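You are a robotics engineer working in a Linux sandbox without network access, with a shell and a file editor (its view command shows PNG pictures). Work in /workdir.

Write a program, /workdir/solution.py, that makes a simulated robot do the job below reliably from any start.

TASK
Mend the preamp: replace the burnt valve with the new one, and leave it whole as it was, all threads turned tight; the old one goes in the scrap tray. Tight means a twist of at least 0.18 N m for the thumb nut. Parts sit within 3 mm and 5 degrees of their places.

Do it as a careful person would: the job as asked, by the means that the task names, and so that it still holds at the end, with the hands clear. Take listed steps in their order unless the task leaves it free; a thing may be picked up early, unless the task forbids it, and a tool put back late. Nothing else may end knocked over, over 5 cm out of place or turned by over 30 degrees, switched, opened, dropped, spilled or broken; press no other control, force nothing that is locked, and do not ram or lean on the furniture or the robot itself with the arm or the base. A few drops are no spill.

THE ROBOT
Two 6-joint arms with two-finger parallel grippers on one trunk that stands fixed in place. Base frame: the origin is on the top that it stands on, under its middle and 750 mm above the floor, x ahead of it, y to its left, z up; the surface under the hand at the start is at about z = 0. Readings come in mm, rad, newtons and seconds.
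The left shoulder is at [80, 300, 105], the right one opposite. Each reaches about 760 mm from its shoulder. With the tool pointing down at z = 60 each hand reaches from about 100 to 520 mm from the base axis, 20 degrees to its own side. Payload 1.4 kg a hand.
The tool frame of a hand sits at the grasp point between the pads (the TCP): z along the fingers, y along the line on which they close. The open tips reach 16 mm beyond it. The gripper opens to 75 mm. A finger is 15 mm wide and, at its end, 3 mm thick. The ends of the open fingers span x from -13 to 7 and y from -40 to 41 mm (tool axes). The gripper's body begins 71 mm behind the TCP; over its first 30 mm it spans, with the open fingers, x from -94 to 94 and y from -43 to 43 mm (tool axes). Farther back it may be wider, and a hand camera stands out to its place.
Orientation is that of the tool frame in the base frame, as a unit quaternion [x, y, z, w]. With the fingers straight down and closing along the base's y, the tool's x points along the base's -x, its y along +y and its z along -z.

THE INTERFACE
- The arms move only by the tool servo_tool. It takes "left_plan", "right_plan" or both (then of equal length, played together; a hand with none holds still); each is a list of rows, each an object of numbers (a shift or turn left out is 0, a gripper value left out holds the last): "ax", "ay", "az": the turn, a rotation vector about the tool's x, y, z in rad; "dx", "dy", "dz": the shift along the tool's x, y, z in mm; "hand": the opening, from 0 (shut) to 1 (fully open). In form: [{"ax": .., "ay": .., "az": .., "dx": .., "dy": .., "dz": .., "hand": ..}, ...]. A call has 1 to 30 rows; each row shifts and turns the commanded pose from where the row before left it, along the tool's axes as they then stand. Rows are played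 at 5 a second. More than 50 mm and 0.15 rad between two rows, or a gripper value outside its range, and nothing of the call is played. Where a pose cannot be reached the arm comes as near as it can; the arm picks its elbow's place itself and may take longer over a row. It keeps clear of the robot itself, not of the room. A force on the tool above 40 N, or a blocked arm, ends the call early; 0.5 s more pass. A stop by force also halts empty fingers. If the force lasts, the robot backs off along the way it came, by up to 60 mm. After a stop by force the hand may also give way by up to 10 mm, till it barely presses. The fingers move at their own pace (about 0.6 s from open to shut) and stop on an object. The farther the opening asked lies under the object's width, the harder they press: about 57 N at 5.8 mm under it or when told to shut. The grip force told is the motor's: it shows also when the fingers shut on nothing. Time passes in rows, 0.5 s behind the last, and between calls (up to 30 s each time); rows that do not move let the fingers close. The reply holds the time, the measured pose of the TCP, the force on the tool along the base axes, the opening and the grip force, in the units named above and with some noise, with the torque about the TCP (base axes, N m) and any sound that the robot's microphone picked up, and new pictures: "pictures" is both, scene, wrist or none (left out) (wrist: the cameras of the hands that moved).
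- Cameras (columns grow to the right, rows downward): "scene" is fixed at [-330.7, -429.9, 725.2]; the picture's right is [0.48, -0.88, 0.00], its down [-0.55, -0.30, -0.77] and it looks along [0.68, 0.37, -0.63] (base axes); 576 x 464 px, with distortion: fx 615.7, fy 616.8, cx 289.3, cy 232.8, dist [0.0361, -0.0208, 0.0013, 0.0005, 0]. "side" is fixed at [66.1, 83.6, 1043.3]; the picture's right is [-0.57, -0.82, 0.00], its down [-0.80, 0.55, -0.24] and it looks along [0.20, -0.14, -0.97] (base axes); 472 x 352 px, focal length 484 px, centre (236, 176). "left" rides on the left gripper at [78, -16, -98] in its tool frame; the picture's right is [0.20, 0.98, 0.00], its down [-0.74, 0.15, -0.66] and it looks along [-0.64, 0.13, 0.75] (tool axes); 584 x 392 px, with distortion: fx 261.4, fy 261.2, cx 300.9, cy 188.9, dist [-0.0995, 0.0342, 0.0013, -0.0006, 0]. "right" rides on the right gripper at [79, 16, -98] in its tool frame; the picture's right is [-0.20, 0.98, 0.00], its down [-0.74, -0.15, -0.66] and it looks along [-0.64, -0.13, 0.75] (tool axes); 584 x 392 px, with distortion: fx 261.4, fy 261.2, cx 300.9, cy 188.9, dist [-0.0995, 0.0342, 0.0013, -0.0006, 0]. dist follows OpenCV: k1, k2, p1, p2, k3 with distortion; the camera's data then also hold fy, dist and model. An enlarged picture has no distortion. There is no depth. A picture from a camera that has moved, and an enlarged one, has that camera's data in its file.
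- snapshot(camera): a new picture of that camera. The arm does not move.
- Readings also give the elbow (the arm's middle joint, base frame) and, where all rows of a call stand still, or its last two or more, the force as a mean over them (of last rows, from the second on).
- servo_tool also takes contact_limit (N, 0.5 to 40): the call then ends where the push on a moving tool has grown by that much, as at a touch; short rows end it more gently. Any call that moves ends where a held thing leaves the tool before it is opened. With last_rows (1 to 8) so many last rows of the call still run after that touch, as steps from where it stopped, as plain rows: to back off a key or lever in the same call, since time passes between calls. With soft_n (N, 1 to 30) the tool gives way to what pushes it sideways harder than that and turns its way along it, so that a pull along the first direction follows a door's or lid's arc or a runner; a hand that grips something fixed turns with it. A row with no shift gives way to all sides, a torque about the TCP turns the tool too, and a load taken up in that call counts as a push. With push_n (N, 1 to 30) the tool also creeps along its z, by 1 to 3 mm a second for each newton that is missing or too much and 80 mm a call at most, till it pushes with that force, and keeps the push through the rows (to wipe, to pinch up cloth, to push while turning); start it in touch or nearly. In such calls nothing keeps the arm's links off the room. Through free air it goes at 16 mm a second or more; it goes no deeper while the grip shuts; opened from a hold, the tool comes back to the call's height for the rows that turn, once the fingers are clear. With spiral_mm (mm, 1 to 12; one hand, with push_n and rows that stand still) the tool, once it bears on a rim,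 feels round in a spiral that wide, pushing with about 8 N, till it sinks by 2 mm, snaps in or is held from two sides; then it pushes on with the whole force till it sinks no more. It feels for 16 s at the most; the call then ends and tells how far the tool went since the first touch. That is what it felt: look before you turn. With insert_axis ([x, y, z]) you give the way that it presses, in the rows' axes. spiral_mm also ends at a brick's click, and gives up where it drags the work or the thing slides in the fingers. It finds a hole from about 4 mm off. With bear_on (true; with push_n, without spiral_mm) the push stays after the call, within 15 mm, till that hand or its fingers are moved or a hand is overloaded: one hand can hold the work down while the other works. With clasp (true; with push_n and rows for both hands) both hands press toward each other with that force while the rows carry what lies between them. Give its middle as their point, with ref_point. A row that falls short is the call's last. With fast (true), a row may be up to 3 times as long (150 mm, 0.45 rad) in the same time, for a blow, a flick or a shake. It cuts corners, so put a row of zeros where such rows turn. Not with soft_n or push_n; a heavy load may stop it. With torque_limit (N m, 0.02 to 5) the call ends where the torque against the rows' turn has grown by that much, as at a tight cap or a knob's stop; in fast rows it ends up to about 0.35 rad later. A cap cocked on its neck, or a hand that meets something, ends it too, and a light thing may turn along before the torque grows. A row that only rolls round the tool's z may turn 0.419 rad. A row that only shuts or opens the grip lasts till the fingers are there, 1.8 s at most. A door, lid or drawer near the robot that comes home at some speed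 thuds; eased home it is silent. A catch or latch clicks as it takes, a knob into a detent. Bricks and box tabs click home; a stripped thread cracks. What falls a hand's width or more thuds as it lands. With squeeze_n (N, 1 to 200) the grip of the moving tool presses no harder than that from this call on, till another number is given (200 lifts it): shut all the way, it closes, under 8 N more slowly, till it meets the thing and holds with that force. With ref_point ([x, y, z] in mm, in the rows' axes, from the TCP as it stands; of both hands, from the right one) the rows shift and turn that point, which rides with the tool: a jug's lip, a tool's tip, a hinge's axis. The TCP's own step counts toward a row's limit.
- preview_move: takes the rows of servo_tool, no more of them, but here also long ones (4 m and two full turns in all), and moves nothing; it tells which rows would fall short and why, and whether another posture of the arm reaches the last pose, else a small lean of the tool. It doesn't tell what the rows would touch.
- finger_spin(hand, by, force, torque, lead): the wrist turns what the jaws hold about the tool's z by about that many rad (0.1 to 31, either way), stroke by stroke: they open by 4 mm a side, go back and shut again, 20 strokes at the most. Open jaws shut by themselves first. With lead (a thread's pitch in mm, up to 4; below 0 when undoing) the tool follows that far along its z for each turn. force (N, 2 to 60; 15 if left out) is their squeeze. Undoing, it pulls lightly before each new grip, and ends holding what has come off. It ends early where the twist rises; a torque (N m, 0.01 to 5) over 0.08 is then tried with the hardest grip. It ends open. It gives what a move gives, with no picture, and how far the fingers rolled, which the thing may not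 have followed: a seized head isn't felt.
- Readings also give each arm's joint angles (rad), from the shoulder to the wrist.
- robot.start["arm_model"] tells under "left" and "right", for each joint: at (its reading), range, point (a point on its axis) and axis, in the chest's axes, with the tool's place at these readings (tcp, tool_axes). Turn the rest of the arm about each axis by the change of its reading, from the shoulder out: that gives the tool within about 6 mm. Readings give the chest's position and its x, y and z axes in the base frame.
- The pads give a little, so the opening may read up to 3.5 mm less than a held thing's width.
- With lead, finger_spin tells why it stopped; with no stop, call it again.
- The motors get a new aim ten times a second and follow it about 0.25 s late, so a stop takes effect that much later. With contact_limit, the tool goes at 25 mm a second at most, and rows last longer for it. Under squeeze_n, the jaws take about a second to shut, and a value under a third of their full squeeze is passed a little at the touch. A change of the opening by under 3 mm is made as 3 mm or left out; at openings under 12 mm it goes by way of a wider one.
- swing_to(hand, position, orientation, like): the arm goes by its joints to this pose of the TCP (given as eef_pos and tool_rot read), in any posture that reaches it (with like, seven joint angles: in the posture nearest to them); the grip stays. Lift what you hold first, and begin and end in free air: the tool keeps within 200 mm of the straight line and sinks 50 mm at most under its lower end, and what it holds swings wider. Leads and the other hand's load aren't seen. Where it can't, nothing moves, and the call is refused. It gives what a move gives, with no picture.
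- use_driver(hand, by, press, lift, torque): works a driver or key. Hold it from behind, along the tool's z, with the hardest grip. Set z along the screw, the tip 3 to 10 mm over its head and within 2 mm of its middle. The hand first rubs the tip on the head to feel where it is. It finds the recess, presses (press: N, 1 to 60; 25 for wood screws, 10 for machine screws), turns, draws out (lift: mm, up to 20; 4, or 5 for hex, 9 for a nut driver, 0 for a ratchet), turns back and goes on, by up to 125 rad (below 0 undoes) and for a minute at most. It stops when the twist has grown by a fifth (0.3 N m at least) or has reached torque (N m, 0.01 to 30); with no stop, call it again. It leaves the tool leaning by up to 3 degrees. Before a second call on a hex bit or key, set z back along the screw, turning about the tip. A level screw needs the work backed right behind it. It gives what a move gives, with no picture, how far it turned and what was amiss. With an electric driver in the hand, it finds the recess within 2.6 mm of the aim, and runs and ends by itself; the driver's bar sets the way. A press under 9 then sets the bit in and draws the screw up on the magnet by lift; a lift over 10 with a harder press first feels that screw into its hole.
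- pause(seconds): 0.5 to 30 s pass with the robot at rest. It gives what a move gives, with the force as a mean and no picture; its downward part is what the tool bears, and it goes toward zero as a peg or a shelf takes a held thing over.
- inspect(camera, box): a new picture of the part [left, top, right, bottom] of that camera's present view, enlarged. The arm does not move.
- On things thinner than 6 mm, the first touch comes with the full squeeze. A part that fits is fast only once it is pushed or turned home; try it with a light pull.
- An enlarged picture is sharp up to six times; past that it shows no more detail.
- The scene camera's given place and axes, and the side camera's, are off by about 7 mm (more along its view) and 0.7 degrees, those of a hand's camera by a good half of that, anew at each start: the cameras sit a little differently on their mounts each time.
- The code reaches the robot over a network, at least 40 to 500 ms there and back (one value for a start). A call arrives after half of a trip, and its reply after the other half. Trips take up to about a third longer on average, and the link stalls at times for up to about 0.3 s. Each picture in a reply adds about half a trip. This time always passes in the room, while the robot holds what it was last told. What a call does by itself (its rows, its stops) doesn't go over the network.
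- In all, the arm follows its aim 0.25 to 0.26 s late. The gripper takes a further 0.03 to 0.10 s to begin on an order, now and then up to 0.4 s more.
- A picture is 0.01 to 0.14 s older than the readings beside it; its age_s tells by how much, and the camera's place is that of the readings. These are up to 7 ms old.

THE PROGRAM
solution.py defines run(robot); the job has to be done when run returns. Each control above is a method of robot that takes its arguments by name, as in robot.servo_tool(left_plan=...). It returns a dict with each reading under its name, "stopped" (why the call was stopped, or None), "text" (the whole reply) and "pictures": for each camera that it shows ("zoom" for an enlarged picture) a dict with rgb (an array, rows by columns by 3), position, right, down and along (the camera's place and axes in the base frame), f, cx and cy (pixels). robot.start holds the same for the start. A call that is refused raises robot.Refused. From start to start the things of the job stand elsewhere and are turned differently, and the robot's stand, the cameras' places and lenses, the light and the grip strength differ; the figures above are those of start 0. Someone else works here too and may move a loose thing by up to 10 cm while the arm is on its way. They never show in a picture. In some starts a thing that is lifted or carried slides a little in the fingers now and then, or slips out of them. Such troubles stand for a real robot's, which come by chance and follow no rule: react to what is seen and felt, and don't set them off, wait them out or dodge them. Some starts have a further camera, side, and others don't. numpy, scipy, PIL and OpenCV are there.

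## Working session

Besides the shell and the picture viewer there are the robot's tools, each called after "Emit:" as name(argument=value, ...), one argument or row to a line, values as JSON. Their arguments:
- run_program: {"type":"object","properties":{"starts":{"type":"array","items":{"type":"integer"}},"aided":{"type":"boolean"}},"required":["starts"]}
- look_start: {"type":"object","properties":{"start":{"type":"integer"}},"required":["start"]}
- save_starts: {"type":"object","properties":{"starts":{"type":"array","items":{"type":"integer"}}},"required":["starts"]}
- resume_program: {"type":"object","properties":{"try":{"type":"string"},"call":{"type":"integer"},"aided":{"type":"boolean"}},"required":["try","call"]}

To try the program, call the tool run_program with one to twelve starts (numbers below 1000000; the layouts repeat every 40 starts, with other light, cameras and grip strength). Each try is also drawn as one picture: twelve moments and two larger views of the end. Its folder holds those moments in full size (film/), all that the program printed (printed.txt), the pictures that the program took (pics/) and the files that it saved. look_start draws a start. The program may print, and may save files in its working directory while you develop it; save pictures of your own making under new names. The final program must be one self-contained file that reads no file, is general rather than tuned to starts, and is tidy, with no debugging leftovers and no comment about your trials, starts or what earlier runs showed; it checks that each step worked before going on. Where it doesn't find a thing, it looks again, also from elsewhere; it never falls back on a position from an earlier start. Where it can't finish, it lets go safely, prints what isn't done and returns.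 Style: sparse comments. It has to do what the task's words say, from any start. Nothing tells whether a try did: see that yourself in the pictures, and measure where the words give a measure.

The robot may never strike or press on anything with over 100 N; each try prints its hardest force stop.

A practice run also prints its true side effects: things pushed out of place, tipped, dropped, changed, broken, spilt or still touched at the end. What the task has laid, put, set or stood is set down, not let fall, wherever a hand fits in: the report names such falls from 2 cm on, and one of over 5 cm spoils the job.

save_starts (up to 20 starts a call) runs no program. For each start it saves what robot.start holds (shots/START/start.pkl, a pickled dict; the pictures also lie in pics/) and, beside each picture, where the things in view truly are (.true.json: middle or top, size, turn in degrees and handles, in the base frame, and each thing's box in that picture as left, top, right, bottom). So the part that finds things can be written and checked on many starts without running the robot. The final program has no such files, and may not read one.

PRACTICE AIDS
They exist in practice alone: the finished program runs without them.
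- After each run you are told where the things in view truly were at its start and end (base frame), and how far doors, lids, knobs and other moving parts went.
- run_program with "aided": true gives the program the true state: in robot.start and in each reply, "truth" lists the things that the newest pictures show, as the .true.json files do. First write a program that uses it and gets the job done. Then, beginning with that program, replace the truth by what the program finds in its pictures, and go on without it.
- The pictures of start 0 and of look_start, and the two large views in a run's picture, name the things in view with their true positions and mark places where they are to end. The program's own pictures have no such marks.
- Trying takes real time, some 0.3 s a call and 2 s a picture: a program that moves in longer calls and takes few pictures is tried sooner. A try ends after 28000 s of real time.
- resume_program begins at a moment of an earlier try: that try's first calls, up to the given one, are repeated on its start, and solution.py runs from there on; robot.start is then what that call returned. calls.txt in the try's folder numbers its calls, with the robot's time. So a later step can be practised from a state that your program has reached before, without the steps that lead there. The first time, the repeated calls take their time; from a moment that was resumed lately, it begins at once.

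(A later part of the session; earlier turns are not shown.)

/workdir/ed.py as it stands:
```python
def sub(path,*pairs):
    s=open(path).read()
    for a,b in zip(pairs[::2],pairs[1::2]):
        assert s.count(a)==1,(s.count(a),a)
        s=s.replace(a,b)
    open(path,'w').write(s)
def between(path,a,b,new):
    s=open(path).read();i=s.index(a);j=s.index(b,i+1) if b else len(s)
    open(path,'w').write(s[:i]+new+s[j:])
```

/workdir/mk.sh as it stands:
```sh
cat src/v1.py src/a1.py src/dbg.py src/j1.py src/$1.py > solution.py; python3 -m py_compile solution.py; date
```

```bash
cd /workdir; sed -n 1,520p src/j1.py
```

```text
# ---------------------------------------------------------------- the things

def bulk(x, y, r, z0, z1):
    """A cylinder that is in the way but shows no dependable edges."""
    return Cylinder(x, y, r, z0, z1, ANY, False, False, False)


STUDS = np.array([[21.0, 0, 114], [-101.0, 0, 114]])
SOCKETS = np.array([[-14.0, 0, 51.5], [-66.0, 0, 51.5]])
CAGE_AT = np.array([-40.0, 0, 36])
STUD_TIP = 14.0
THREAD = 6.2
PITCH = 1.0
SPIGOT = 13.5
NUT_GRIP = 19.0
TIGHT = 0.32
PREAMP = [Box((-130, -75, 3), (130, 75, 36), LIGHT, 2.7, brim=True),
          Box((62.4, -4.7, 30), (120, 59.9, 87.8), DARK, 6, foot=False),
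          Cylinder(91, -42.2, 12, 36, 76.5, ANY, foot=False, sides=False)]
PREAMP += [bulk(x, y, 3, 36, z + STUD_TIP) for x, y, z in STUDS] + [bulk(x, y, 17, 36, 51) for x, y, _ in SOCKETS]
CAGE = [Box((-74.9, -27.8, 0), (74.9, 27.8, 78), DARK, creases=True)]
NUT = [Cylinder(0, 0, 13.0, 5.1, 15.1, BRASS), bulk(0, 0, 7, 0, 5)]
NUT_CLOSE = [Cylinder(0, 0, 12.9, 5.1, 15.1, ANY), Cylinder(0, 0, 7.5, 0, 5.1, ANY, top=False),
             Cylinder(0, 0, 3.05, 0, 15.1, DARK, sides=False)]
VALVE = [Cylinder(0, 0, 15.7, 0.7, 18.5, DARK, top=False), bulk(0, 0, 13.9, 18.5, 44.5),
         Cylinder(0, 0, 13.96, 44.6, 53, ANY, top=False, sides=False), bulk(0, 0, 9, -SPIGOT, 58)]
VALVE_CLOSE = [Cylinder(0, 0, 15.7, 0.7, 21.3, DARK), Cylinder(0, 0, 13.9, 21.3, 44.6, ANY, top=False, foot=False),
               Cylinder(0, 0, 13.96, 44.6, 45, ANY, top=False, sides=False), Dome(44, 14, ANY)]
HOLDER = [Box((-35, -35, 0), (35, 35, 20), WOOD, 1.7)]
TRAY = [Box((-60, -75, 0), (60, 75, 30), RED, 2.5)]
ROBOT = [bulk(0, 0, 50, 0, 600), bulk(60, 300, 60, 0, 200), bulk(60, -300, 60, 0, 200)]
TABLE = [Box((-900, -900, -40), (900, 900, 0), ANY)]
LEVELS = (0, 36, 114)
STEEPEST = rad(41)


def up(T, by):
    return pose(Z * by) @ T


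def upright(T):
    return pose(T[:3, 3], Z * yaw_of(T))


class Thing:
    """A thing that is loose (on is None), sits on another one or is held by an arm."""

    def __init__(self, name, solids, on=None, at=None, turns=()):
        self.name, self.solids, self.on, self.at, self.turns = name, solids, on, at, turns
        self.points = np.vstack([solid.points() for solid in solids])
        self.lost = False

    T = property(lambda self: self.at if self.on is None else self.on.T @ self.at)
    placed = property(lambda self: self.at is not None and (not isinstance(self.on, Thing) or self.on.placed))
    heights = property(lambda self: apply(self.T, self.points)[:, 2])

    def put(self, on, T):
        self.on, self.at = on, T if on is None else inv(on.T) @ T

    def grounded(self, T):
        return up(T, -apply(T, self.points)[:, 2].min())


class Part(Thing):
    """A thing that the hands carry. It is parked near its berth, as nearly as may be at its resting tilt."""
    width, opening, squeeze, berth, resting, waist = 55, OPEN, 40, (170, 40), 0, 0 * Z

    def setting(self):
        """The pose of the hand that sets the held part down on the origin."""
        askew = np.arctan2(-self.at[0, 2], -self.at[2, 2])
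        lean = np.clip(askew - np.copysign(rad(self.resting), askew), -STEEPEST, STEEPEST)
        T = hand_pose((0, 0, 0), 0, lean) @ self.at
        T[:3, 3] = 0
        return self.grounded((upright(T) if lean == askew else T) @ pose(-self.waist)) @ inv(self.at)

    def over(self, hand, gap):
        return up(hand, self.heights.max() + TIP + gap - hand[2, 3])


class Round(Part):
    """A small round part that can come to lie at any of its tilts. The fingers hold it by its waist."""

    stands = property(lambda self: self.T[2, 2] > 0.9)

    def rests(self, step):
        """The ways it lies on a level top, with its waist over the origin."""
        return [self.grounded(pose(turn=Z * rad(yaw)) @ pose(turn=Y * rad(tilt)) @ pose(-self.waist))
                for tilt in self.tilts for yaw in range(0, 360, step if tilt % 180 else 360)]

    def pivot(self, T):
        """The level frame at its waist, in its own frame, when it lies like T."""
        return inv(T) @ pose(apply(T, self.waist))

    def holds(self, arm, leans):
        """The grasps for it as it lies, with the hand leaning by these angles."""
        waist, axis = apply(self.T, self.waist), self.T[:3, 2]
        if abs(axis[2]) > 0.9:
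            yaws = arm.bearing(waist) + rad(sorted(range(-135, 136, 15), key=lambda a: abs(a + 45)))
        else:
            yaws = np.arctan2(axis[1], axis[0]) + np.array([0, np.pi])
        hands = [hand_pose(waist, yaw, rad(lean)) @ pose(-7 * Z) for yaw in yaws for lean in leans]
        return [inv(self.T) @ up(T, max(0, self.heights.min() - apply(T, arm.points(0))[:, 2].min())) for T in hands]

    def coloured(self, pic, T):
        """Whether enough of its brass or brown band is red rather than blue."""
        r, z = self.band
        P = np.vstack([Cylinder(0, 0, r, z - k, z + k, ANY).points() for k in (1, 2.5)])
        red, _, blue = pic.sample(pic.project(apply(T, P))).T + 5
        return np.percentile((red - blue) / (red + blue), 70) > self.warmth


class Nut(Round):
    width, opening, squeeze, berth, resting, waist = 25.4, 44, 200, (130, -110), 0, 10 * Z
    tilts, details, zoom, spacing, least = (0, 37, 90, 180), NUT_CLOSE, 3, 30, 0.62
    band, warmth = (12.7, 10), 0.35


class Valve(Round):
    width, opening, squeeze, berth, resting, waist = 27.6, 46, 35, (260, 60), 94, 33 * Z
    tilts, details, zoom, spacing, least = (0, 94), VALVE_CLOSE, 2, 15, 0.52
    band, warmth = (15.5, 10), 0.06


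def stripe(pic, T):
    """The turn that brings a valve's -y to its white stripe, or None where no stripe shows."""
    eye = inv(T)[:3, 3]
    a = np.arctan2(eye[1], eye[0]) + rad(np.arange(-82, 83))
    wall = np.array([np.column_stack([16.1 * np.cos(a), 16.1 * np.sin(a), 0 * a + z]) for z in (5, 8, 11, 14)])
    white = np.sqrt(pic.sample(pic.project(apply(T, wall))).min(-1)).min(0)
    band = np.convolve(white, np.ones(11) / 11, 'same')
    flank = np.convolve(white, np.ones(3) / 3, 'same')
    k = np.arange(12, len(a) - 12)
    score = band[k] - np.maximum(flank[k - 11], flank[k + 11])
    best = k[score.argmax()]
    near = slice(best - 10, best + 11)
    weight = np.clip(white[near] - band[best] + 0.6 * score.max(), 1e-6, 0.4 * abs(score.max()) + 1e-6)
    log('stripe', '%.1f' % score.max(), 'off axis', best - 82, '%.1f' % np.degrees(wrap(weight @ a[near] / weight.sum() + np.pi / 2)))  #D
    return pose(turn=Z * (weight @ a[near] / weight.sum() + np.pi / 2)) if score.max() > 2 else None


# ---------------------------------------------------------------- the job

class Job:
    def __init__(self, robot):
        readings = dict(robot.start)
        self.right, self.left = Arm(robot, 'right', readings), Arm(robot, 'left', readings)
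        self.preamp = Thing('preamp', PREAMP, turns=range(-45, 46, 5))
        self.holder = Thing('valve holder', HOLDER, turns=range(-39, 45, 13))
        self.tray = Thing('scrap tray', TRAY, turns=range(-91, 90, 7))
        self.cage = Part('cage', CAGE, self.preamp, pose(CAGE_AT), range(-84, 85, 7))
        self.nuts = [Nut('thumb nut', NUT, self.preamp, pose(p)) for p in STUDS]
        self.valves = [Valve('valve', VALVE, self.preamp, pose(p)) for p in SOCKETS]
        self.new = Valve('new valve', VALVE, self.holder, pose(Z * 20))
        self.things = [self.preamp, self.holder, self.tray, self.cage, self.new] + self.nuts + self.valves
        self.burnt, self.busy, self.troubles, self.dice = None, self.left, 0, np.random.default_rng(0)

    def ranked(self, costs, spread):
        """Choices from the cheapest on; after a trouble they are shuffled a little, so as not to repeat it."""
        return np.argsort(costs + spread * self.troubles * self.dice.random(len(costs)))

    # ------------------------------------------------------------ seeing

    def others(self, *skip, frame=np.eye(4)):
        return [Placed(solid, inv(frame) @ t.T) for t in self.things if t.placed and t not in skip
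                for solid in t.solids]

    def outline(self, thing, without=()):
        """The outline of a thing with what sits on it, less what other things hide."""
        riders = [t for t in self.things if t.on is thing and t not in without]
        solids = thing.solids + [Placed(solid, t.at) for t in riders for solid in t.solids]
        return shape(solids, self.others(thing, self.tray, *riders, *self.load(self.busy), frame=thing.T))

    def accept(self, arm, thing, found):
        if found.share < 0.72 or found.count < 25 or (arm.camera @ found.T)[2, 2] < np.cos(rad(8)):
            return False
        if not isinstance(thing, Part) and found.count > 60:
            arm.calibrate(thing.name, found.T)
        thing.put(None, arm.level(found.T))
        return True

    def accept_round(self, arm, thing, found, T):
        """Take over the place and bearing of a fit that began at T."""
        seen, pivot = arm.camera @ found.T, thing.pivot(T)
        twins = [apply(t.T, t.waist) for t in self.things if t is not thing and t.solids is thing.solids]
        if found.share < thing.least or found.count < 25 or min(norm(apply(seen, thing.waist) - p) for p in twins) < 20:
            return False
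        thing.put(None, upright(seen @ pivot) @ inv(pivot))
        return True

    def scan(self, arm, pic, outline, near, turns, tiles):
        """The best fit of an outline among the poses on the table round that one."""
        poses = [pose(near[:3, 3] * (1, 1, 0), Z * (yaw_of(near) + rad(a))) for a in turns]
        differ = lambda T, U: norm((T - U)[:3, 3]) > 15 or abs(wrap(yaw_of(T) - yaw_of(U))) > 0.2
        deg = (2, 2, 4) if arm.sightings else 4
        fits = [fit(pic, outline, inv(arm.camera) @ T, 12, deg, reaches=(14, 10, 8, 6, 4, 3, 2, 2))
                for T in distinct(search(pic, arm.camera, outline, poses, tiles), 6, differ)]
        log('scan', ['%.2f/%d' % (f.share, f.count) for f in fits])  #D
        best = max(fits, key=lambda f: f.count * f.share)
        return best if best.share > 0.85 else match(pic, outline, best.T, 12, deg)

    def see(self, arm, thing, reach=12, without=()):
        """Measure a thing near where it is believed to stand; returns the picture unless that shows it gone."""
        pic = arm.masked(arm.picture(), self.load(arm))
        T0, outline = inv(arm.camera) @ thing.T, self.outline(thing, without)
        if len(in_picture(pic, outline(inv(T0)[:3, 3]), T0)[0]) < 32:
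            log('see', thing.name, 'hidden', pic.index)  #D
            return pic
        if isinstance(thing, Round):
            swing = 0.1 if abs(thing.T[2, 2]) > 0.9 else 10
            found = match(pic, outline, T0, (15, 15, 3), (1, 1, swing), reach, thing.pivot(thing.T))
            good = thing.coloured(pic, found.T) and self.accept_round(arm, thing, found, thing.T)
        else:
            found = match(pic, outline, T0, 10, 4, reach, pose(inv(T0)[:3, 3]))
            good = self.accept(arm, thing, found)
            if not good:
                log('poor', '%.2f' % found.share, found.count)  #D
                found = self.scan(arm, pic, outline, thing.T, [a for a in thing.turns if abs(a) < 8], 1)
                good = found.count > 45 and self.accept(arm, thing, found)
        note(pic, thing.name, found.T, outline)  #D
        log('see', thing.name, arm.side, pic.index, '%.2f' % found.share, found.count, thing.T[:3, 3], '%.2f' % np.degrees(yaw_of(thing.T)), 'tool in it', (inv(thing.T) @ arm.tool)[:3, 3], 'off', np.degrees(arm.offset))  #D
        return pic if good else None

    def look(self, arm, thing, reach=12, without=()):
        pic = self.see(arm, thing, reach, without)
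        if not pic:
            thing.lost = True
            raise Trouble(f'the {thing.name} is not where it was')
        return pic

    def seek(self, arm, thing, near):
        """Search the present view for a large thing on the table, round this pose."""
        pic = arm.masked(arm.picture(), self.load(arm))
        outline = shape(thing.solids + [Placed(solid, t.at) for t in self.things if t.on is thing for solid in t.solids])
        found = self.scan(arm, pic, outline, near, thing.turns, 3)
        good = self.accept(arm, thing, found)
        note(pic, thing.name, found.T, outline)  #D
        log('seek', thing.name, arm.side, pic.index, '%.2f' % found.share, found.count, good and thing.T[:3, 3], good and np.degrees(yaw_of(thing.T)), 'off', np.degrees(arm.offset))  #D
        return good

    def borne(self, thing):
        """A test whether a pose leaves a round part resting on the table or on something."""
        solids = self.others(thing, self.tray, *self.load(self.busy)) + TABLE
        return lambda T: abs(clearance(apply(T, thing.points), solids)) < 8

    def identify(self, arm, thing, p):
        """Look closely along the line of sight to p for a round part, in every way that it can lie."""
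        pic, camera, borne = self.close_up(arm, p, thing.zoom), arm.camera, self.borne(thing)
        eye, fits = camera[:3, 3], [(Fit(inv(camera) @ pose(p), 0.0, 0), pose(p))]
        for T in (up(rest, level) for rest in thing.rests(thing.spacing) for level in LEVELS):
            sight = (p - eye) * (apply(T, thing.waist) - eye)[2] / (p - eye)[2]
            T = pose((eye + sight) * (1, 1, 0)) @ T
            outline = shape(thing.details, self.others(thing, self.tray, frame=T))
            T = search(pic, camera, outline, [T], 1, 3.0)[0]
            if borne(T):
                found = fit(pic, outline, inv(camera) @ T, 15, (4, 4, 10), thing.pivot(T), (10, 8, 6, 4, 3, 2, 2))
                if found.count > 40 and thing.coloured(pic, found.T):
                    fits.append((found, T))
        found, T = max(fits, key=lambda f: f[0].count * f[0].share)
        note(pic, thing.name, found.T, shape(thing.details))  #D
        log('identify', thing.name, pic.index, '%.2f' % found.share, found.count, apply(camera @ found.T, thing.waist), 'tilt %.0f' % np.degrees(np.arccos(np.clip(T[2, 2], -1, 1))), 'next', max(['%.2f/%d' % (f.share, f.count) for f, U in fits if U[:3, 2] @ T[:3, 2] < 0.7] + ['']))  #D
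        return found, T

    def seek_round(self, arm, thing, near):
        """Search the present view for a round part, and go closer to one that shows poorly."""
        pic = self.see(arm, self.preamp, 24) or arm.masked(arm.picture(), self.load(arm))
        ray, borne = lambda T: unit(apply(T, thing.waist) - arm.camera[:3, 3]), self.borne(thing)
        poses = [pose((*near[:2, 3], level)) @ T for T in thing.rests(2 * thing.spacing) for level in LEVELS]
        twins = [ray(t.T) for t in self.things if t is not thing and t.solids is thing.solids]
        poses = (T for T in search(pic, arm.camera, shape(thing.solids), poses, 5, 4.0)
                 if all(norm(ray(T) - twin) > 0.06 for twin in twins) and borne(T))
        fits = [(Fit(None, 0.0, 0), None)]
        for T in distinct(poses, 5, lambda T, U: norm(ray(T) - ray(U)) > 0.1):
            if fits[-1][0].share < 0.8:
                fits.append(self.identify(arm, thing, apply(T, thing.waist)))
        found, T = max(fits, key=lambda f: f[0].share)
        if found.share < 0.42:
            return False
        if found.share < 0.8:
            seen = arm.camera @ found.T
            self.travel(arm, self.vantage(arm, thing, apply(seen, thing.points), 0.92))
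            found, T = self.identify(arm, thing, apply(seen, thing.waist))
        return self.accept_round(arm, thing, found, T)

    def seek_cage(self, arm, cage, near):
        """Search the present view for the cage, on the table or fallen back over the valves."""
        was, pic = cage.T, self.see(arm, self.preamp, 24)
        for z in (0, 15, 35, 60) if pic else ():
            cage.put(self.preamp, self.preamp.T @ pose(CAGE_AT + Z * z))
            if self.measure(arm, pic, cage, 8, 6) > 0.8:
                return True
        cage.put(None, was)
        return self.seek(arm, cage, near)

    def vantage(self, arm, thing, cloud, steep=0.75):
        """A pose of the hand, high over everything, from which its camera has a good view of these points."""
        blind, body = arm.masked(arm.lens, self.load(arm)), self.body(arm, arm.width)
        height = max(165, 140 + body[:, 2].max())
        views = np.array([hand_pose((x, y, height), arm.bearing((x, y, 0)) + rad(yaw), rad(lean))
                          for x in range(110, 391, 35) for y in np.arange(-420, 100, 40) * arm.mirror[1]
                          for yaw in range(-60, 61, 20) for lean in (5, 20)])
        cameras = views @ arm.mount
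        eyes, clouds = np.broadcast_arrays(cameras[:, None, :3, 3], cloud)
        P = (clouds - eyes) @ cameras[:, :3, :3]
        shown = blind.shows(blind.project(P), 15) & (P[..., 2] > 50)
        if isinstance(thing, Round):
            shown &= ~blocked(clouds, eyes, self.others(thing, self.tray, *self.load(arm)))
        merits = (shown * np.minimum(unit(eyes - clouds)[..., 2], steep)).mean(1)
        merits -= [norm((view - arm.tool)[:3, 3]) / 1200 + norm(turn_of(inv(view) @ arm.tool)) / 25 for view in views]
        for k in self.ranked(-merits, 0.03):
            if clearance(apply(views[k], body), ROBOT) > 30 and arm.shortfall(views[k]) < 2:
                log('vantage', views[k][:3, 3], np.degrees(yaw_of(views[k] @ pose(turn=Y * np.pi))), merits[k])  #D
                return views[k]
        raise Trouble('there is no place to look from')

    def hunt(self, arm, thing):
        """Look for a thing from above, from one place after another; returns whether it is found."""
        seek, cloud = self.seek_cage if thing is self.cage else self.seek, thing.points
        last = upright(thing.T)
        if isinstance(thing, Round):
            seek, cloud = self.seek_round, np.mgrid[-45:46:15, -45:46:15, 10:47:36].reshape(3, -1).T
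        for x, y in ((0, 0), (-80, 0), (0, 80), (80, 0), (0, -80), (-110, 110), (110, 110), (110, -110), (-110, -110)):
            near = pose((x, y, -last[2, 3])) @ last
            self.travel(arm, self.vantage(arm, thing, apply(near, cloud)))
            if seek(arm, thing, near):
                thing.lost = False
                return True
        return False

    def find(self, arm, thing):
        if not self.hunt(arm, thing):
            raise Stuck(f'the {thing.name} cannot be found')

    def measure(self, arm, pic, thing, mm, deg):
        """Measure how a thing sits on the one below it, which this picture has just placed."""
        found = match(pic, self.outline(thing), inv(arm.camera) @ thing.T, mm, deg)
        share = found.share * (found.count > 15)
        if share > 0.55:
            thing.put(thing.on, arm.camera @ found.T)
        note(pic, thing.name, found.T, self.outline(thing))  #D
        log('measure', thing.name, pic.index, '%.2f' % found.share, found.count, thing.at[:3, 3], np.degrees(turn_of(thing.at)))  #D
        return share

    def close_up(self, arm, P, zoom=2):
        return arm.masked(arm.picture(arm.box(apply(inv(arm.camera), P), zoom)))

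    def in_hand(self, arm, thing):
        """Measure how a held thing sits between the fingers; it may have slid."""
        middle = apply(thing.T, thing.points.mean(0))
        pic = arm.masked(arm.picture()) if thing is self.cage else self.close_up(arm, middle)
        outline = shape([Placed(solid, thing.at) for solid in thing.solids])
        found = match(pic, outline, inv(arm.mount), (1.5, 1, 1.5), (1.5, 2, 1.5), 10)
        reach = 10  #D
        if found.share < 0.75:
            slid = match(pic, outline, inv(arm.mount), (6, 1, 6), (1.5, 10, 1.5), 64)
            found = slid if slid.share > max(0.66, found.share) else found
            reach = 64 if found is slid else 11  #D
        if found.share > 0.5:
            thing.at = arm.mount @ found.T @ thing.at
        note(pic, thing.name, found.T, outline)  #D
        log('in hand', thing.name, pic.index, reach, '%.2f' % found.share, found.count, inv(thing.at)[:3, 3], 'axis', np.degrees(thing.at[:2, 2]))  #D

    # ------------------------------------------------------------ moving

    def load(self, arm):
        return [t for t in self.things if t.on is arm]

    def body(self, arm, opening):
        return np.vstack([arm.points(opening)] + [apply(t.at, t.points) for t in self.load(arm)])

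    def travel(self, arm, goal, opening=None):
        """Go to a pose, as low over the things between as is safe, once the other arm is out of the way."""
        if arm is not self.busy:
            self.withdraw(self.busy)
            self.busy = arm
        start, obstacles = arm.tool, self.others(*self.load(arm)) + ROBOT + TABLE
        points = self.body(arm, max(arm.width, opening or 0))
        if clearance(apply(goal, points), obstacles) < -2:
            raise Trouble(f'there is no room for the {arm.side} hand')
        middle = arm.forward((arm.q + arm.solve(goal, arm.zero)) / 2 + arm.offset)
        middle[:3, 3] = (start[:3, 3] + goal[:3, 3]) / 2
        ways = []
        for height in np.arange(min(start[2, 3], goal[2, 3], 214), 215, 10):
            way = [up(T, max(0, height - T[2, 3])) for T in (start, middle, goal)]
            swept = np.array([apply(arm.forward(q + arm.offset), points) for q in arm.route(way, 12, since=way[0])])
            ways.append((clearance(swept, obstacles).min(), way))
            if ways[-1][0] > 14:
                break
        gap, way = max(ways, key=lambda w: w[0])
        log('travel', arm.side, goal[:3, 3], 'height %.0f gap %.0f' % (way[1][2, 3], gap))  #D
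        arm.move(*way, goal, opening=opening)

    def withdraw(self, arm):
        home = hand_pose(np.array([270, -345, 160]) * arm.mirror, rad(-12) * arm.mirror[1])
        if norm((home - arm.tool)[:3, 3]) > 20:
            self.travel(arm, home)

    def choose(self, arm, thing, grasps, places=()):
        """The grasp, in the thing's frame, that the arm reaches best here and at those places, with room for the hand."""
        obstacles, points = self.others(thing) + ROBOT, arm.points(thing.opening)

        def cost(T, grasp):
            P = apply(T @ grasp, points)
            P[:, 2] = np.maximum(P[:, 2], apply(T, thing.points)[:, 2].min() + 10)
            return arm.shortfall(T @ grasp) + max(0, 9 - clearance(P, obstacles))

        costs = np.array([[cost(T, grasp) for T in (thing.T, *places)] for grasp in grasps])
        eyes = (thing.T @ np.array(grasps) @ arm.mount)[:, :3, 3]
        unseen = blocked(*np.broadcast_arrays(apply(thing.T, thing.waist), eyes), obstacles) * (thing.on is None)
        askew = np.array(grasps)[:, 2, 2]
        best = self.ranked(costs.sum(1) + 3 * unseen + 4 * askew + np.linspace(0, 1.5, len(grasps)), 0.15)[0]
        log('choose', best, costs[best].round(1))  #D
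        return grasps[best] if costs[best].max() < 10 else None

    def take(self, arm, thing, grasp):
        """Come down on a thing from above and shut the fingers on it."""
        base = thing.on or thing
        if grasp is None:
            base.lost = True
            raise Trouble(f'the hand cannot get at the {thing.name}')
        self.travel(arm, thing.over(thing.T @ grasp, 22), thing.opening)
        self.look(arm, base, 24)
        arm.move(thing.over(thing.T @ grasp, 22))
        arm.move(thing.T @ grasp, step=8)
        self.see(arm, base)
        arm.settle(thing.T @ grasp, 1.2)
        arm.grip(0, thing.squeeze)
        if abs(arm.width - thing.width) > 4:
            base.lost = True
            raise Trouble(f'the {thing.name} does not come between the fingers')
        arm.holds = thing.width
        thing.put(arm, thing.T)
        self.in_hand(arm, thing)

    def release(self, arm, thing, on, opening):
        """Ease the push, open the fingers and go up clear of the thing."""
        hand = arm.tool
        arm.move(hand, free=False)
        thing.put(on, upright(thing.T) if thing.T[2, 2] > 0.9 else thing.T)
        arm.grip(opening)
        arm.move(thing.over(hand, 14), step=8)

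    def spot(self, arm, thing):
        """A free place on the table for the held thing; if it won't stand, best one where a hand can come aslant."""
        hand = thing.setting()
        axis = (hand @ thing.at)[:3, 2]
        aslant = hand_pose(hand[:3, 3], 0, -np.sign(axis[0]) * STEEPEST)
        grid = [(x, y, a) for x in range(90, 345, 15) for y in np.arange(-210, 150, 15) * arm.mirror[1]
                for a in range(-90, 91, 30)]
        places = [pose((x, y, 0), Z * (arm.bearing((x, y, 0)) + rad(a))) for x, y, a in grid]
        for hands in ([hand, aslant], [hand])[int(axis[2] > 0.9):]:
            points = np.vstack([apply(T, self.body(arm, thing.opening)[::2]) for T in hands])
            gaps = clearance(np.array([apply(T, points) for T in places]), self.others(thing) + ROBOT)
            costs = [norm(np.subtract(p, thing.berth)) + 0.3 * abs(a) - 8 * min(gap, 32) for (*p, a), gap in zip(grid, gaps)]
            for k in self.ranked(costs, 25):
                if gaps[k] > 8 and all(arm.shortfall(up(places[k] @ T, z)) < 0.5 for T in hands for z in (-15, 45)):
                    log('spot', thing.name, places[k][:2, 3], np.degrees(yaw_of(places[k])), 'gap', gaps[k])  #D
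                    return places[k]
        raise Trouble(f'there is no free place for the {thing.name}')

    def set_down(self, arm, thing, place):
        self.travel(arm, up(place @ thing.setting(), 30))
        self.in_hand(arm, thing)
        hand = place @ thing.setting()
        arm.move(up(hand, 8), step=6)
        for depth in (7, 15):
            arm.move(up(hand, -depth), step=2.5, free=False)
            if arm.tool[2, 3] > hand[2, 3] - depth + 3.5:
                break
        self.release(arm, thing, None, thing.opening)

    def park(self, arm, thing):
        """Set the held thing down: the new valve in its holder if it can be, else on the table."""
        if not (thing is self.new and self.stand_in_holder(arm)):
            self.set_down(arm, thing, self.spot(arm, thing))
            self.see(arm, thing)

    def set_afresh(self, arm, thing):
        """Take a round part as it lies and set it down in the open, nearer to upright if it isn't."""
        helper = self.left if arm is self.right else self.right

        def step():
            if not isinstance(thing.on, Arm):
                taker, grasp = arm, self.choose(arm, thing, thing.holds(arm, (0, 20, -20, 40, -40)))
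                if grasp is None:
                    taker, grasp = helper, self.choose(helper, thing, thing.holds(helper, [0]))
                self.take(taker, thing, grasp)
                taker.move(up(taker.tool, 30), step=5)
            self.park(thing.on, thing)

        self.attempt(step)
        if thing.on is None:
            self.find(self.busy, thing)
        tru(self.busy, camera=self.busy.side)  #D

    def fetch(self, arm, thing, choice):
        """Lift a round part by the grasp that choice gives; while it gives none, set the part down afresh."""
        for _ in range(6):
            grasp = choice()
            if grasp is not None:
                self.take(arm, thing, grasp)
                return arm.move(up(arm.tool, SPIGOT + 20), step=4)
            self.set_afresh(arm, thing)
        raise Stuck(f'the {thing.name} cannot be taken the right way')

    def align(self, arm, thing, base, at):
        """Hold a thing at this pose in the frame of another, as the camera sees the two."""
        for _ in range(4):
            self.look(arm, base)
            self.in_hand(arm, thing)
            goal = base.T @ at
            off = inv(goal) @ thing.T
            log('align', off[:3, 3], np.degrees(turn_of(off)))  #D
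            if norm(off[:2, 3]) < 0.7 and abs(off[2, 3]) < 2 and norm(turn_of(off)) < rad(1.2):
                break
            arm.move(goal @ inv(thing.at), step=4, point=thing.at[:3, 3])
            arm.settle(goal @ inv(thing.at), 0.6, 3, thing.at[:3, 3])

    def feel_in(self, arm, thing, T, twist):
```

```bash
cd /workdir; sed -n 520,1012p src/j1.py
```

```text
    def feel_in(self, arm, thing, T, twist):
        """Lower a thing to where it first meets its seat and feel round until it sinks in."""
        drift = np.zeros(3)
        for r in (0, 2, 3.5, 5):
            ring = [(r * np.cos(a), r * np.sin(a), np.sin(2 * a)) for a in np.arange(0, 2 * np.pi, 2 / r)] if r else []
            arm.move(*[T @ pose(np.array([x, y, -6.5]) - drift, Z * twist * s) @ inv(thing.at)
                       for x, y, s in ring + [(0, 0, 0)]], step=2, free=False, point=thing.at[:3, 3])
            off = (inv(T) @ thing.T)[:3, 3]
            log('feel', r, off)  #D
            if off[2] < -4:
                return True
            drift += np.clip(off, -4, 4) * (0.7, 0.7, 0)
        return False

    def insert(self, arm, thing, base, at, twist):
        """Bring a thing just over this pose in the frame of another, where it meets its seat, and get it started."""
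        for _ in range(4):
            arm.move(base.T @ up(at, 5) @ inv(thing.at), step=4, point=thing.at[:3, 3])
            self.align(arm, thing, base, up(at, 5))
            if self.feel_in(arm, thing, base.T @ at, twist):
                return
        self.back_off(arm)
        if base is self.preamp:
            self.park(arm, thing)
        raise Trouble(f'the {thing.name} does not go in')

    # ------------------------------------------------------------ the nuts

    def roll_range(self, k):
        """The widest arc of bearings, up to 200 degrees, over which the hand can stand upright on a stud."""
        p = apply(self.preamp.T, STUDS[k] + Z * (NUT_GRIP + 7))
        yaws = self.right.bearing(p) + rad(np.arange(-110, 111, 10))
        short = np.array([self.right.shortfall(hand_pose(p, yaw)) for yaw in yaws])
        _, i, j = max((j - i - 1.2 * short[i:j + 1].max() ** 2, i, j)
                      for i in range(len(yaws)) for j in range(i + 6, min(i + 21, len(yaws))))
        log('range', np.degrees(yaws[[i, j]]), short[i:j + 1].max())  #D
        return yaws[i], yaws[j]

    def on_stud(self, k, z, yaw):
        """The hand's pose on a nut that stands z above its seat."""
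        return hand_pose(apply(self.preamp.T, STUDS[k] + Z * (z + NUT_GRIP)), yaw)

    def arc(self, k, z, a, b):
        return [self.on_stud(k, z, yaw) for yaw in np.linspace(a, b, int(abs(b - a) / 0.3) + 2)[1:]]

    def nut_height(self, k):
        arm, nut = self.right, self.nuts[k]
        pic = self.see(arm, self.preamp, without=[nut])
        if pic:
            self.measure(arm, pic, nut, (0.5, 0.5, 4), (1, 1, 0.1))
        nut.at = pose(STUDS[k] + Z * (nut.at[2, 3] - STUDS[k][2]))
        return nut.at[2, 3] - STUDS[k][2]

    def straddle(self, k, yaw):
        """Put the open fingers round a nut on its stud; returns the nut's height."""
        arm = self.right
        self.travel(arm, self.on_stud(k, 30, yaw), 44)
        self.look(arm, self.preamp, 24)
        z = max(0, self.nut_height(k))
        arm.move(self.on_stud(k, 30, yaw), self.on_stud(k, z, yaw), step=6)
        return z

    def unscrew(self, k):
        arm, nut = self.right, self.nuts[k]
        first, last = self.roll_range(k)
        gain = PITCH * (last - first) / (2 * np.pi)
        z = self.straddle(k, first)
        for stroke in range(int(2 * THREAD / gain)):
            if stroke % 4 == 0:
                z = np.clip(self.nut_height(k), max(0, z - 1), z + 1)
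                arm.move(self.on_stud(k, z, first))
            start = arm.tool[2, 3] + gain
            z += gain
            nut.at = pose(STUDS[k] + Z * z)
            arm.move(*self.arc(k, z, first, last), self.on_stud(k, z + 6, last), turn=0.4, opening=0,
                     fast=stroke > 0, free=False)
            log('stroke', stroke, '%.1f' % z, 'rise %.1f' % (arm.tool[2, 3] - start), (inv(self.preamp.T) @ arm.tool)[:3, 3])  #D
            if arm.tool[2, 3] - start > 3.2:
                arm.move(self.on_stud(k, z + 11, last), step=3, free=False)
                if arm.tool[2, 3] - start > 7:
                    break
            arm.move(self.on_stud(k, z, last), free=False)
            arm.move(*self.arc(k, z, last, first), turn=0.4, opening=44, fast=True)
        else:
            raise Trouble('a nut does not come off')
        nut.on, nut.at, arm.holds = arm, inv(hand_pose(Z * NUT_GRIP, 0)), nut.width
        arm.move(self.on_stud(k, STUD_TIP + 14, last), step=5)
        self.in_hand(arm, nut)

    def remove_nut(self, k):
        nut = self.nuts[k]
        if nut.on is self.preamp:
            self.unscrew(k)
        if nut.on is self.right:
            self.park(self.right, nut)
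        elif nut.heights.min() > 15:
            self.set_afresh(self.right, nut)

    def start_nut(self, k):
        """Put the held nut on its stud, turn it a stroke and try it with a light pull."""
        arm, nut = self.right, self.nuts[k]
        first, last = self.roll_range(k)
        nut.at = nut.at @ pose(turn=Z * yaw_of(inv(nut.at) @ pose(turn=Y * np.pi)))
        at = lambda z, yaw: pose(STUDS[k] + Z * z, Z * (yaw - yaw_of(self.preamp.T)))
        hand = lambda z, yaw: self.preamp.T @ at(z, yaw) @ inv(nut.at)
        self.travel(arm, hand(STUD_TIP + 18, last))
        self.look(arm, self.preamp, 24)
        self.in_hand(arm, nut)
        arm.move(hand(STUD_TIP + 18, last), point=nut.at[:3, 3])
        self.insert(arm, nut, self.preamp, at(STUD_TIP, last), rad(6))
        arm.move(hand(THREAD - 3, last), step=2, free=False)
        arm.move(*[hand(THREAD - 3, yaw) for yaw in np.linspace(last, first, 14)], turn=0.15, free=False)
        low = arm.tool[2, 3]
        log('nut at', (inv(self.preamp.T) @ nut.T)[:3, 3])  #D
        arm.move(hand((inv(self.preamp.T) @ nut.T)[2, 3] - STUDS[k][2] + 8, first), step=2, free=False)
        log('pull', arm.tool[2, 3] - low)  #D
        if arm.tool[2, 3] - low > 5:
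            raise Trouble('a nut does not take the thread')
        arm.move(hand(THREAD, first), step=3, free=False)
        nut.on, nut.at = self.preamp, pose(STUDS[k] + Z * (THREAD - 0.5))
        arm.grip(44)

    def tighten(self, k, z, yaw):
        """Turn a nut on in small steps; returns whether it bears the twist of a tight one."""
        arm = self.right
        arm.grip(0)
        twists = [0]
        for turn in range(2, 46, 3):
            arm.move(self.on_stud(k, z, yaw - rad(turn)), free=False)
            twists.append(arm.read('ft_torque')[2])
            if min(twists[-2:]) > TIGHT or abs(arm.width - self.nuts[k].width) > 3:
                break
        log('tighten', np.array(twists))  #D
        arm.move(arm.tool, free=False)
        arm.grip(44)
        return min(twists[-2:]) > TIGHT

    def run_down(self, k):
        arm, nut = self.right, self.nuts[k]
        first, last = self.roll_range(k)
        gain = PITCH * (last - first) / (2 * np.pi)
        z = nut.at[2, 3] - STUDS[k][2]
        if norm((self.on_stud(k, z, first) - arm.tool)[:3, 3]) > 6:
            z = self.straddle(k, last)
        yaw, stiff = yaw_of(arm.tool @ pose(turn=Y * np.pi)), False
        for _ in range(int(3 * THREAD / gain)):
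            middle = (first + last) / 2
            arm.move(*self.arc(k, z, middle + wrap(yaw - middle), last), turn=0.4, opening=44, fast=True)
            z = max(0, np.clip(self.nut_height(k), z - 1, z + 1))
            arm.move(self.on_stud(k, z, last))
            if stiff and self.tighten(k, z, last):
                break
            if not stiff:
                nut.at = pose(STUDS[k] + Z * max(0, z - gain))
                reply = arm.move(*self.arc(k, z - gain, last, first), turn=0.4 if z > 1.5 else 0.14, opening=0,
                                 fast=z > 1.5, torque_limit=0.2, free=False)
                arm.move(arm.tool, free=False)
                z = max(0, z - gain)
                log('stroke', '%.1f' % z, (inv(self.preamp.T) @ arm.tool)[:3, 3], reply['cut'])  #D
            stiff = not stiff and (reply['cut'] or arm.read('ft_torque')[2] > 0.2)
            yaw = yaw_of(arm.tool @ pose(turn=Y * np.pi))
        else:
            raise Trouble('a nut does not get tight')
        arm.move(up(arm.tool, 32), step=8)
        if self.nut_height(k) > 2:
            raise Trouble('a nut is tight but not down on the cage')

    def nut_grasp(self, nut):
        """The best grasp from straight above on a loose nut, if it stands."""
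        p = apply(nut.T, Z * NUT_GRIP)
        hands = [hand_pose(p, self.right.bearing(p) + rad(a)) for a in sorted(range(-90, 91, 15), key=abs)]
        return self.choose(self.right, nut, [inv(nut.T) @ hand for hand in hands]) if nut.stands else None

    def refit_nut(self, k):
        arm, nut = self.right, self.nuts[k]
        if nut.on is None:
            self.fetch(arm, nut, lambda: self.nut_grasp(nut))
        if nut.on is arm:
            self.start_nut(k)
        self.run_down(k)

    # ------------------------------------------------------------ the cage

    def take_cage(self):
        arm, cage, seat = self.right, self.cage, self.preamp.T @ pose(CAGE_AT)
        grasps = [hand_pose((0, 0, 46), yaw, rad(lean)) for lean in (6, 9, 12, 15, 18) for yaw in (np.pi, 0)]
        self.take(arm, cage, self.choose(arm, cage, grasps, [seat, up(seat, 100)]))

    def over_preamp(self, z):
        return self.preamp.T @ pose(CAGE_AT + Z * z) @ inv(self.cage.at)

    def lift_cage(self):
        arm, cage = self.right, self.cage
        over_valves = cage.on is self.preamp
        self.take_cage()
        arm.move(up(arm.tool, 18), step=3, free=False)
        if over_valves:
            self.in_hand(arm, cage)
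            self.see(arm, self.preamp)
            arm.move(self.over_preamp(102), step=8, point=cage.at[:3, 3])
            self.in_hand(arm, cage)

    def remove_cage(self):
        if self.cage.on is self.preamp:
            self.lift_cage()
        if self.cage.on is self.right:
            self.park(self.right, self.cage)

    def lower_cage(self):
        arm, cage = self.right, self.cage
        self.find(arm, self.preamp)
        self.travel(arm, self.over_preamp(106))
        self.in_hand(arm, cage)
        arm.settle(self.over_preamp(102), 2, point=cage.at[:3, 3])
        for z in (80, 58):
            arm.move(self.over_preamp(z), step=4, free=False, point=cage.at[:3, 3])
            if (inv(self.over_preamp(z)) @ arm.tool)[2, 3] < -6:
                raise Trouble('the cage does not go down over the valves')
        self.see(arm, self.preamp)
        self.in_hand(arm, cage)
        self.insert(arm, cage, self.preamp, pose(CAGE_AT + Z * 15.5), rad(1.5))

    def seat_cage(self, vigour):
        """The studs have shoulders: work the cage to and fro until its holes are down over them."""
        arm, cage = self.right, self.cage
        arm.move(self.over_preamp(0), step=2.5, free=False)
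        self.see(arm, self.preamp)
        for r in vigour * np.array([2.0, 4.0]):
            ring = [pose((r * np.cos(a), r * np.sin(a), -2), Z * rad(0.6) * r * np.sin(3 * a)) for a in np.arange(18) * 0.35]
            arm.move(*[self.preamp.T @ pose(CAGE_AT) @ T @ inv(cage.at) for T in ring], self.over_preamp(-2), free=False)
            log('cage at', (inv(self.preamp.T) @ cage.T)[:3, 3])  #D
        self.release(arm, cage, self.preamp, OPEN)
        self.measure(arm, self.look(arm, self.preamp, without=[cage]), cage, 3, 3)
        ends = apply(cage.at, (STUDS - CAGE_AT) * X)[:, 2] - CAGE_AT[2]
        log('cage ends', ends)  #D
        return ends.max() < 1.5

    def refit_cage(self):
        arm, cage = self.right, self.cage
        for vigour in (1, 1.5, 0.7, 2):
            if cage.on is self.preamp and norm(cage.at[:3, 3] - CAGE_AT) < 8:
                self.take_cage()
            else:
                if cage.on is not arm:
                    self.lift_cage()
                self.lower_cage()
            if self.seat_cage(vigour):
                cage.at = pose(np.r_[cage.at[:2, 3], CAGE_AT[2]], Z * yaw_of(cage.at))
                return
        raise Trouble('the cage does not sit down on the chassis')

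    # ------------------------------------------------------------ the valves

    def find_burnt(self):
        """A burnt valve's cap has turned white all over; a good one's is a dark mirror."""
        arm = self.right
        disc = np.array([(x, y, 53) for x in range(-6, 7, 2) for y in range(-6, 7, 2)])
        for p, yaw, lean in (((-40, -40, 150), 90, 0), ((-30, -75, 120), 100, 25)):
            self.travel(arm, self.preamp.T @ hand_pose(p, rad(yaw), rad(lean)), OPEN)
            self.look(arm, self.preamp, 24)
            pic = self.close_up(arm, apply(self.preamp.T, SOCKETS.mean(0) + Z * 40))
            caps = [np.percentile(pic.sample(pic.project(apply(inv(arm.camera) @ valve.T, disc))).mean(-1), 25)
                    for valve in self.valves]
            log('caps', caps)  #D
            if max(caps) > 1.6 * min(caps):
                self.burnt = int(np.argmax(caps))
                return
        raise Trouble('neither valve looks burnt')

    def pull(self, old):
        arm = self.right
        grasps = [hand_pose((0, 0, 44), rad(yaw), rad(lean)) for lean in (15, 25) for yaw in (180, 165, 150, 135, 90)]
        self.take(arm, old, self.choose(arm, old, grasps, [up(old.T, 60)]))
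        hand = arm.tool
        for pull in range(6, 43, 6):
            arm.move(up(hand, pull), step=2, free=False)
            if arm.tool[2, 3] - hand[2, 3] > SPIGOT:
                break
        arm.move(up(hand, 50), step=5)
        self.in_hand(arm, old)

    def lay_in_tray(self, old):
        """Stand the valve's foot on the tray's floor, aslant, and let it swing down between the pads."""
        arm, tray = self.right, self.tray
        def floor():
            bearing = arm.bearing(tray.T[:3, 3])
            return pose(tray.T[:3, 3] + 4 * Z, Z * (bearing + wrap(yaw_of(tray.T) - bearing, np.pi / 2)))
        self.travel(arm, floor() @ hand_pose((0, 0, 110), 0, rad(-10)))
        self.look(arm, tray, 30)
        self.in_hand(arm, old)
        if abs(old.at[2, 2]) < 0.5:
            return self.set_down(arm, old, floor())
        foot = apply(old.at, -SPIGOT * Z)
        slant, length = rad(35), norm(foot)
        lean = np.arctan2(foot[0], foot[2]) - slant
        way = [floor() @ hand_pose((length * np.sin(a) - 36, 0, length * np.cos(a) + 2 + 13 * s), 0, lean * (1 - s))
               for s, a in zip(np.linspace(0, 1, 8), np.linspace(slant, np.pi / 2, 8))]
        arm.move(up(way[0], 50), up(way[0], 15), step=10)
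        arm.grip(0, 10)
        arm.move(up(way[0], -2), step=2.5, free=False)
        arm.move(*way, step=4, free=False)
        hand = arm.tool
        old.put(None, floor() @ old.grounded(pose(turn=Y * rad(94)) @ pose((0, 0, -SPIGOT - 9))))
        arm.grip(50)
        arm.move(up(hand, 80), step=10)

    def in_tray(self, old):
        return old.on is None and TRAY[0].gap(apply(inv(self.tray.T) @ old.T, old.waist)) < 0

    def scrap_old(self):
        if self.burnt is None:
            self.find_burnt()
        arm, old = self.right, self.valves[self.burnt]
        if old.on is self.preamp:
            self.pull(old)
        elif old.on is None and not self.in_tray(old):
            self.fetch(arm, old, lambda: self.choose(arm, old, old.holds(arm, [0])))
        if old.on is arm:
            self.lay_in_tray(old)
            if not (self.see(arm, old, 30) or self.hunt(arm, old)):
                print('The burnt valve was laid in the tray, but it is not to be seen there.')
        if not self.in_tray(old):
            raise Trouble('the burnt valve is not in the tray')

    def stand_in_holder(self, arm):
        """Put the held new valve back in its holder; returns False if the hand holds it too far askew for that."""
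        new, holder = self.new, self.holder
        obstacles, points = self.others(new) + ROBOT + TABLE, arm.points(new.opening)
        hand = lambda at, z: holder.T @ up(at, z) @ inv(new.at)

        def cost(at):
            outward = hand(at, 0)[:2, 2] @ unit((holder.T[:3, 3] - arm.pivots[0])[:2])
            room = clearance(apply(hand(at, 0), points), obstacles)
            return arm.shortfall(hand(at, 0)) + arm.shortfall(hand(at, 45)) + max(0, 12 - room) - outward

        at = min((pose(Z * 20, Z * rad(a)) for a in range(0, 360, 15)), key=cost)
        log('holder', cost(at), np.degrees(np.arccos(-new.at[2, 2])))  #D
        if cost(at) > 3:
            return False
        self.travel(arm, pose((hand(at, 0) @ arm.mount)[:3, 1] * (60, 60, 0)) @ hand(at, 45))
        self.look(arm, holder, 30)
        self.travel(arm, hand(at, 30))
        self.insert(arm, new, holder, up(at, SPIGOT), rad(4))
        arm.move(hand(at, -2), step=2, free=False)
        self.release(arm, new, holder, new.opening)
        new.at = at
        return True

    def keyed_grasp(self):
        """A grasp on the new valve with which the hand can offer it to the socket, the right way round."""
        arm, new = self.left, self.new
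        for yaw in (0, -50, 50, -100) if new.stands else ():
            view = pose(new.T[:3, 3], Z * rad(yaw)) @ hand_pose((-50, 0, 100), 0, rad(15))
            if arm.shortfall(view) > 5 or clearance(apply(view, arm.points(OPEN)), self.others() + ROBOT) < 10:
                continue
            self.travel(arm, view, OPEN)
            self.look(arm, new.on or new, 30)
            pic = self.close_up(arm, apply(new.T, 20 * Z))
            self.measure(arm, pic, new, (1.5, 1.5, 0.5), (1, 1, 0.1))
            spin = stripe(pic, inv(arm.camera) @ new.T)
            if spin is not None:
                new.at = new.at @ spin
                seat = self.preamp.T @ pose(SOCKETS[self.burnt])
                grasps = [hand_pose((0, 0, 45), rad(yaw), rad(lean))
                          for lean in (30, 35, 25, 40) for yaw in (35, 45, 25, 15, 60)]
                return self.choose(arm, new, grasps, [seat, up(seat, 50)])
        return None

    def push_home(self):
        """Offer the held valve to its socket and push it in; returns whether it was heard to snap in."""
        arm, new, seat = self.left, self.new, SOCKETS[self.burnt]
        at = lambda z: self.preamp.T @ pose(seat + Z * z) @ inv(new.at)
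        self.in_hand(arm, new)
        self.find(arm, self.preamp)
        self.travel(arm, pose(70 * unit((arm.pivots[0] - at(0)[:3, 3]) * (1, 1, 0))) @ at(100))
        self.see(arm, self.preamp, 24)
        self.travel(arm, at(40))
        self.look(arm, self.preamp, 20)
        self.in_hand(arm, new)
        arm.move(at(40), point=new.at[:3, 3])
        self.insert(arm, new, self.preamp, pose(seat + Z * (SPIGOT - 1)), rad(4))
        arm.move(at(0), step=2, free=False)
        for force in (25, 29, 33, 36):
            self.see(arm, self.preamp)
            sound = arm.press(at(0), force)['text']
            if 'snap' in sound or 'click' in sound:
                return True
        self.see(arm, self.preamp)
        self.in_hand(arm, new)
        log('push', force, (inv(self.preamp.T) @ new.T)[:3, 3], np.degrees(turn_of(inv(self.preamp.T) @ new.T)))  #D
        if (inv(self.preamp.T) @ new.T)[2, 3] > seat[2] + 3:
            raise Trouble('the new valve does not go home')
        return False

    def plug_in(self):
        arm, new, seat = self.left, self.new, SOCKETS[self.burnt]
        snapped = False
        if new.on not in (arm, self.preamp):
            self.fetch(arm, new, self.keyed_grasp)
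        if new.on is arm:
            snapped = self.push_home()
            self.release(arm, new, self.preamp, 40)
        self.look(arm, self.preamp, without=[new])
        seen = self.measure(arm, self.close_up(arm, apply(new.T, 20 * Z)), new, (0.5, 0.5, 5), (2, 2, 0.1)) > 0.6
        if not (new.at[2, 3] < seat[2] + 4 if seen else snapped):
            new.put(None, new.T)
            new.lost = True
            raise Trouble('the new valve does not sit in its socket')
        new.at = pose(seat)

    # ------------------------------------------------------------ the whole

    def survey(self):
        right, left = self.right, self.left
        for arm in (right, left):
            arm.find_camera()
            arm.move(up(arm.tool, 160 - arm.tool[2, 3]), hand_pose(np.array([260, -300, 165]) * arm.mirror, 0))
        left.move(hand_pose((215, 205, 160), rad(-10)))
        right.move(hand_pose((200, -200, 168), rad(20)))
        for arm, thing, p in ((right, self.preamp, (270, -160, 0)), (right, self.tray, (290, -380, 0)),
                              (left, self.holder, (290, 190, 0))):
            thing.at = pose(p, Z * rad(-90))
            if not self.seek(arm, thing, thing.T):
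                self.find(arm, thing)
        self.travel(left, pose(self.holder.T[:3, 3]) @ hand_pose((-30, 80, 150), rad(-45), rad(15)))
        self.see(left, self.holder, 30)

    def back_off(self, arm):
        """Go straight up, clear of everything."""
        arm.move(arm.tool, free=False)
        if not arm.holds:
            arm.grip(max(44, min(OPEN, arm.width + 18)))
        lowest = apply(arm.tool, self.body(arm, arm.width))[:, 2].min()
        arm.move(up(arm.tool, np.clip(140 - lowest, 1, 140)), step=8)

    def recover(self):
        """Get clear and find whatever has slipped out of the fingers or is not where it was."""
        arm = self.busy
        for thing in () if arm.holds else self.load(arm):
            log('SLIP', thing.name, thing.T[:3, 3])  #D
            thing.put(None, thing.grounded(thing.T))
            thing.lost = True
        self.back_off(arm)
        tru(arm, camera=arm.side)  #D
        for thing in self.things:
            if thing.lost:
                self.find(arm, thing)

    def attempt(self, step, *details):
        """Do a step; after a trouble, get clear, look again and go on from where things stand."""
        for self.troubles in range(7):
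            try:
                if self.troubles:
                    self.recover()
                return step(*details)
            except Trouble as trouble:
                log('TROUBLE', repr(trouble))  #D
                why = str(trouble)
        raise Stuck(why)

    def let_go(self):
        """Set down what is held and take the hand away, as far as that can be done."""
        arm = self.busy
        with suppress(Trouble):
            self.back_off(arm)
        with suppress(Trouble):
            for thing in self.load(arm) if arm.holds else ():
                self.set_down(arm, thing, self.spot(arm, thing))
        with suppress(Trouble):
            self.withdraw(arm)


def run(robot):
    job = Job(robot)
    steps = [('finding the preamp, the new valve and the tray', job.survey),
             ('taking off the first nut', job.remove_nut, 0),
             ('taking off the second nut', job.remove_nut, 1),
             ('lifting off the cage', job.remove_cage),
             ('putting the burnt valve in the tray', job.scrap_old),
             ('plugging in the new valve', job.plug_in),
             ('putting the cage back', job.refit_cage),
             ('tightening the second nut', job.refit_nut, 1),
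             ('tightening the first nut', job.refit_nut, 0),
             ('taking the hands away', job.withdraw, job.right)]
    for k, (_, *step) in enumerate(steps):
        checkpoint(job, ('start', 'nut0', 'nut1', 'cage', 'open', 'laid', 'plugged', 'caged', 'tight1', 'tight0')[k])  #D
        try:
            job.attempt(*step)
        except (Stuck, robot.Refused) as why:
            print(f'Stopped, because {why}. Not done: ' + '; '.join(what for what, *_ in steps[k:-1]) + '.')
            job.let_go()
            return
    print('The preamp is mended.')
```

```bash
cd /workdir; python3 - <<'E'
from ed import sub
sub('src/j1.py',"T0)[0]) < 32:","T0)[0]) < 27:")
E
sh mk.sh e7; python3 fake.py 0 | tail -3; cat sm.py; cat hl.sh
```

```text
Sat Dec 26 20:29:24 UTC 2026
choose 0 [0.]
The preamp is mended.
cpu 21 s, robot 556 s
import sys,glob,re
for d in sorted(glob.glob('runs/%s_*'%sys.argv[1])):
    t=open(d+'/log.txt').read().split('\n');ph='start';out=[];feel=[];ex=[]
    for l in t:
        if l.startswith('CHECK'):ph=l.split()[1]
        elif l.startswith(('TROUBLE','SLIP','poor')):ex.append(ph+':'+l[:70].replace('TROUBLE ',''))
        elif 'heard: ' in l and 'snap' not in l:ex.append(ph+':'+re.search(r"heard: [^']*",l).group(0))
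        elif l.startswith('feel'):feel.append(('|' if l.split()[1]=='0' else '')+l.split()[1])
        elif l.startswith('pull'):out.append('pull%.1f'%float(l.split()[1]))
        elif l.startswith('cage ends'):out.append('ends'+re.sub(r'\s+',' ',l[9:]))
        elif l.startswith('tighten'):v=l[9:-1].split();out.append('T%d:%s'%(len(v)-1,v[-1]))
        elif l.startswith('push'):out.append('push'+l.split()[1])
    print(d[9:],'feel',' '.join(feel),' '.join(out))
    for e in ex[:int(sys.argv[2]) if len(sys.argv)>2 else 8]:print('     ',e)
# hl.sh run fromCheck toCheck : high-level lines only
awk -v a="CHECK $2" -v b="CHECK $3" '$0~a{f=1} $0~b{f=0} f' runs/$1/log.txt | grep -E "^(${5:-DROP|SLIP|TROUBLE|identify|seek|choose|spot|  TRUTH|stripe|in hand|see (valve |new|thumb|cage)|poor|Trace})" | sed -E "s/ off \[.*//; s/ tool in it.*//; s/  +/ /g; s/\('(preamp|valve cage|scrap tray|valve holder)'[^)]*\),? ?//g; s/\.0\b//g" | cut -c1-${4:-150}
```

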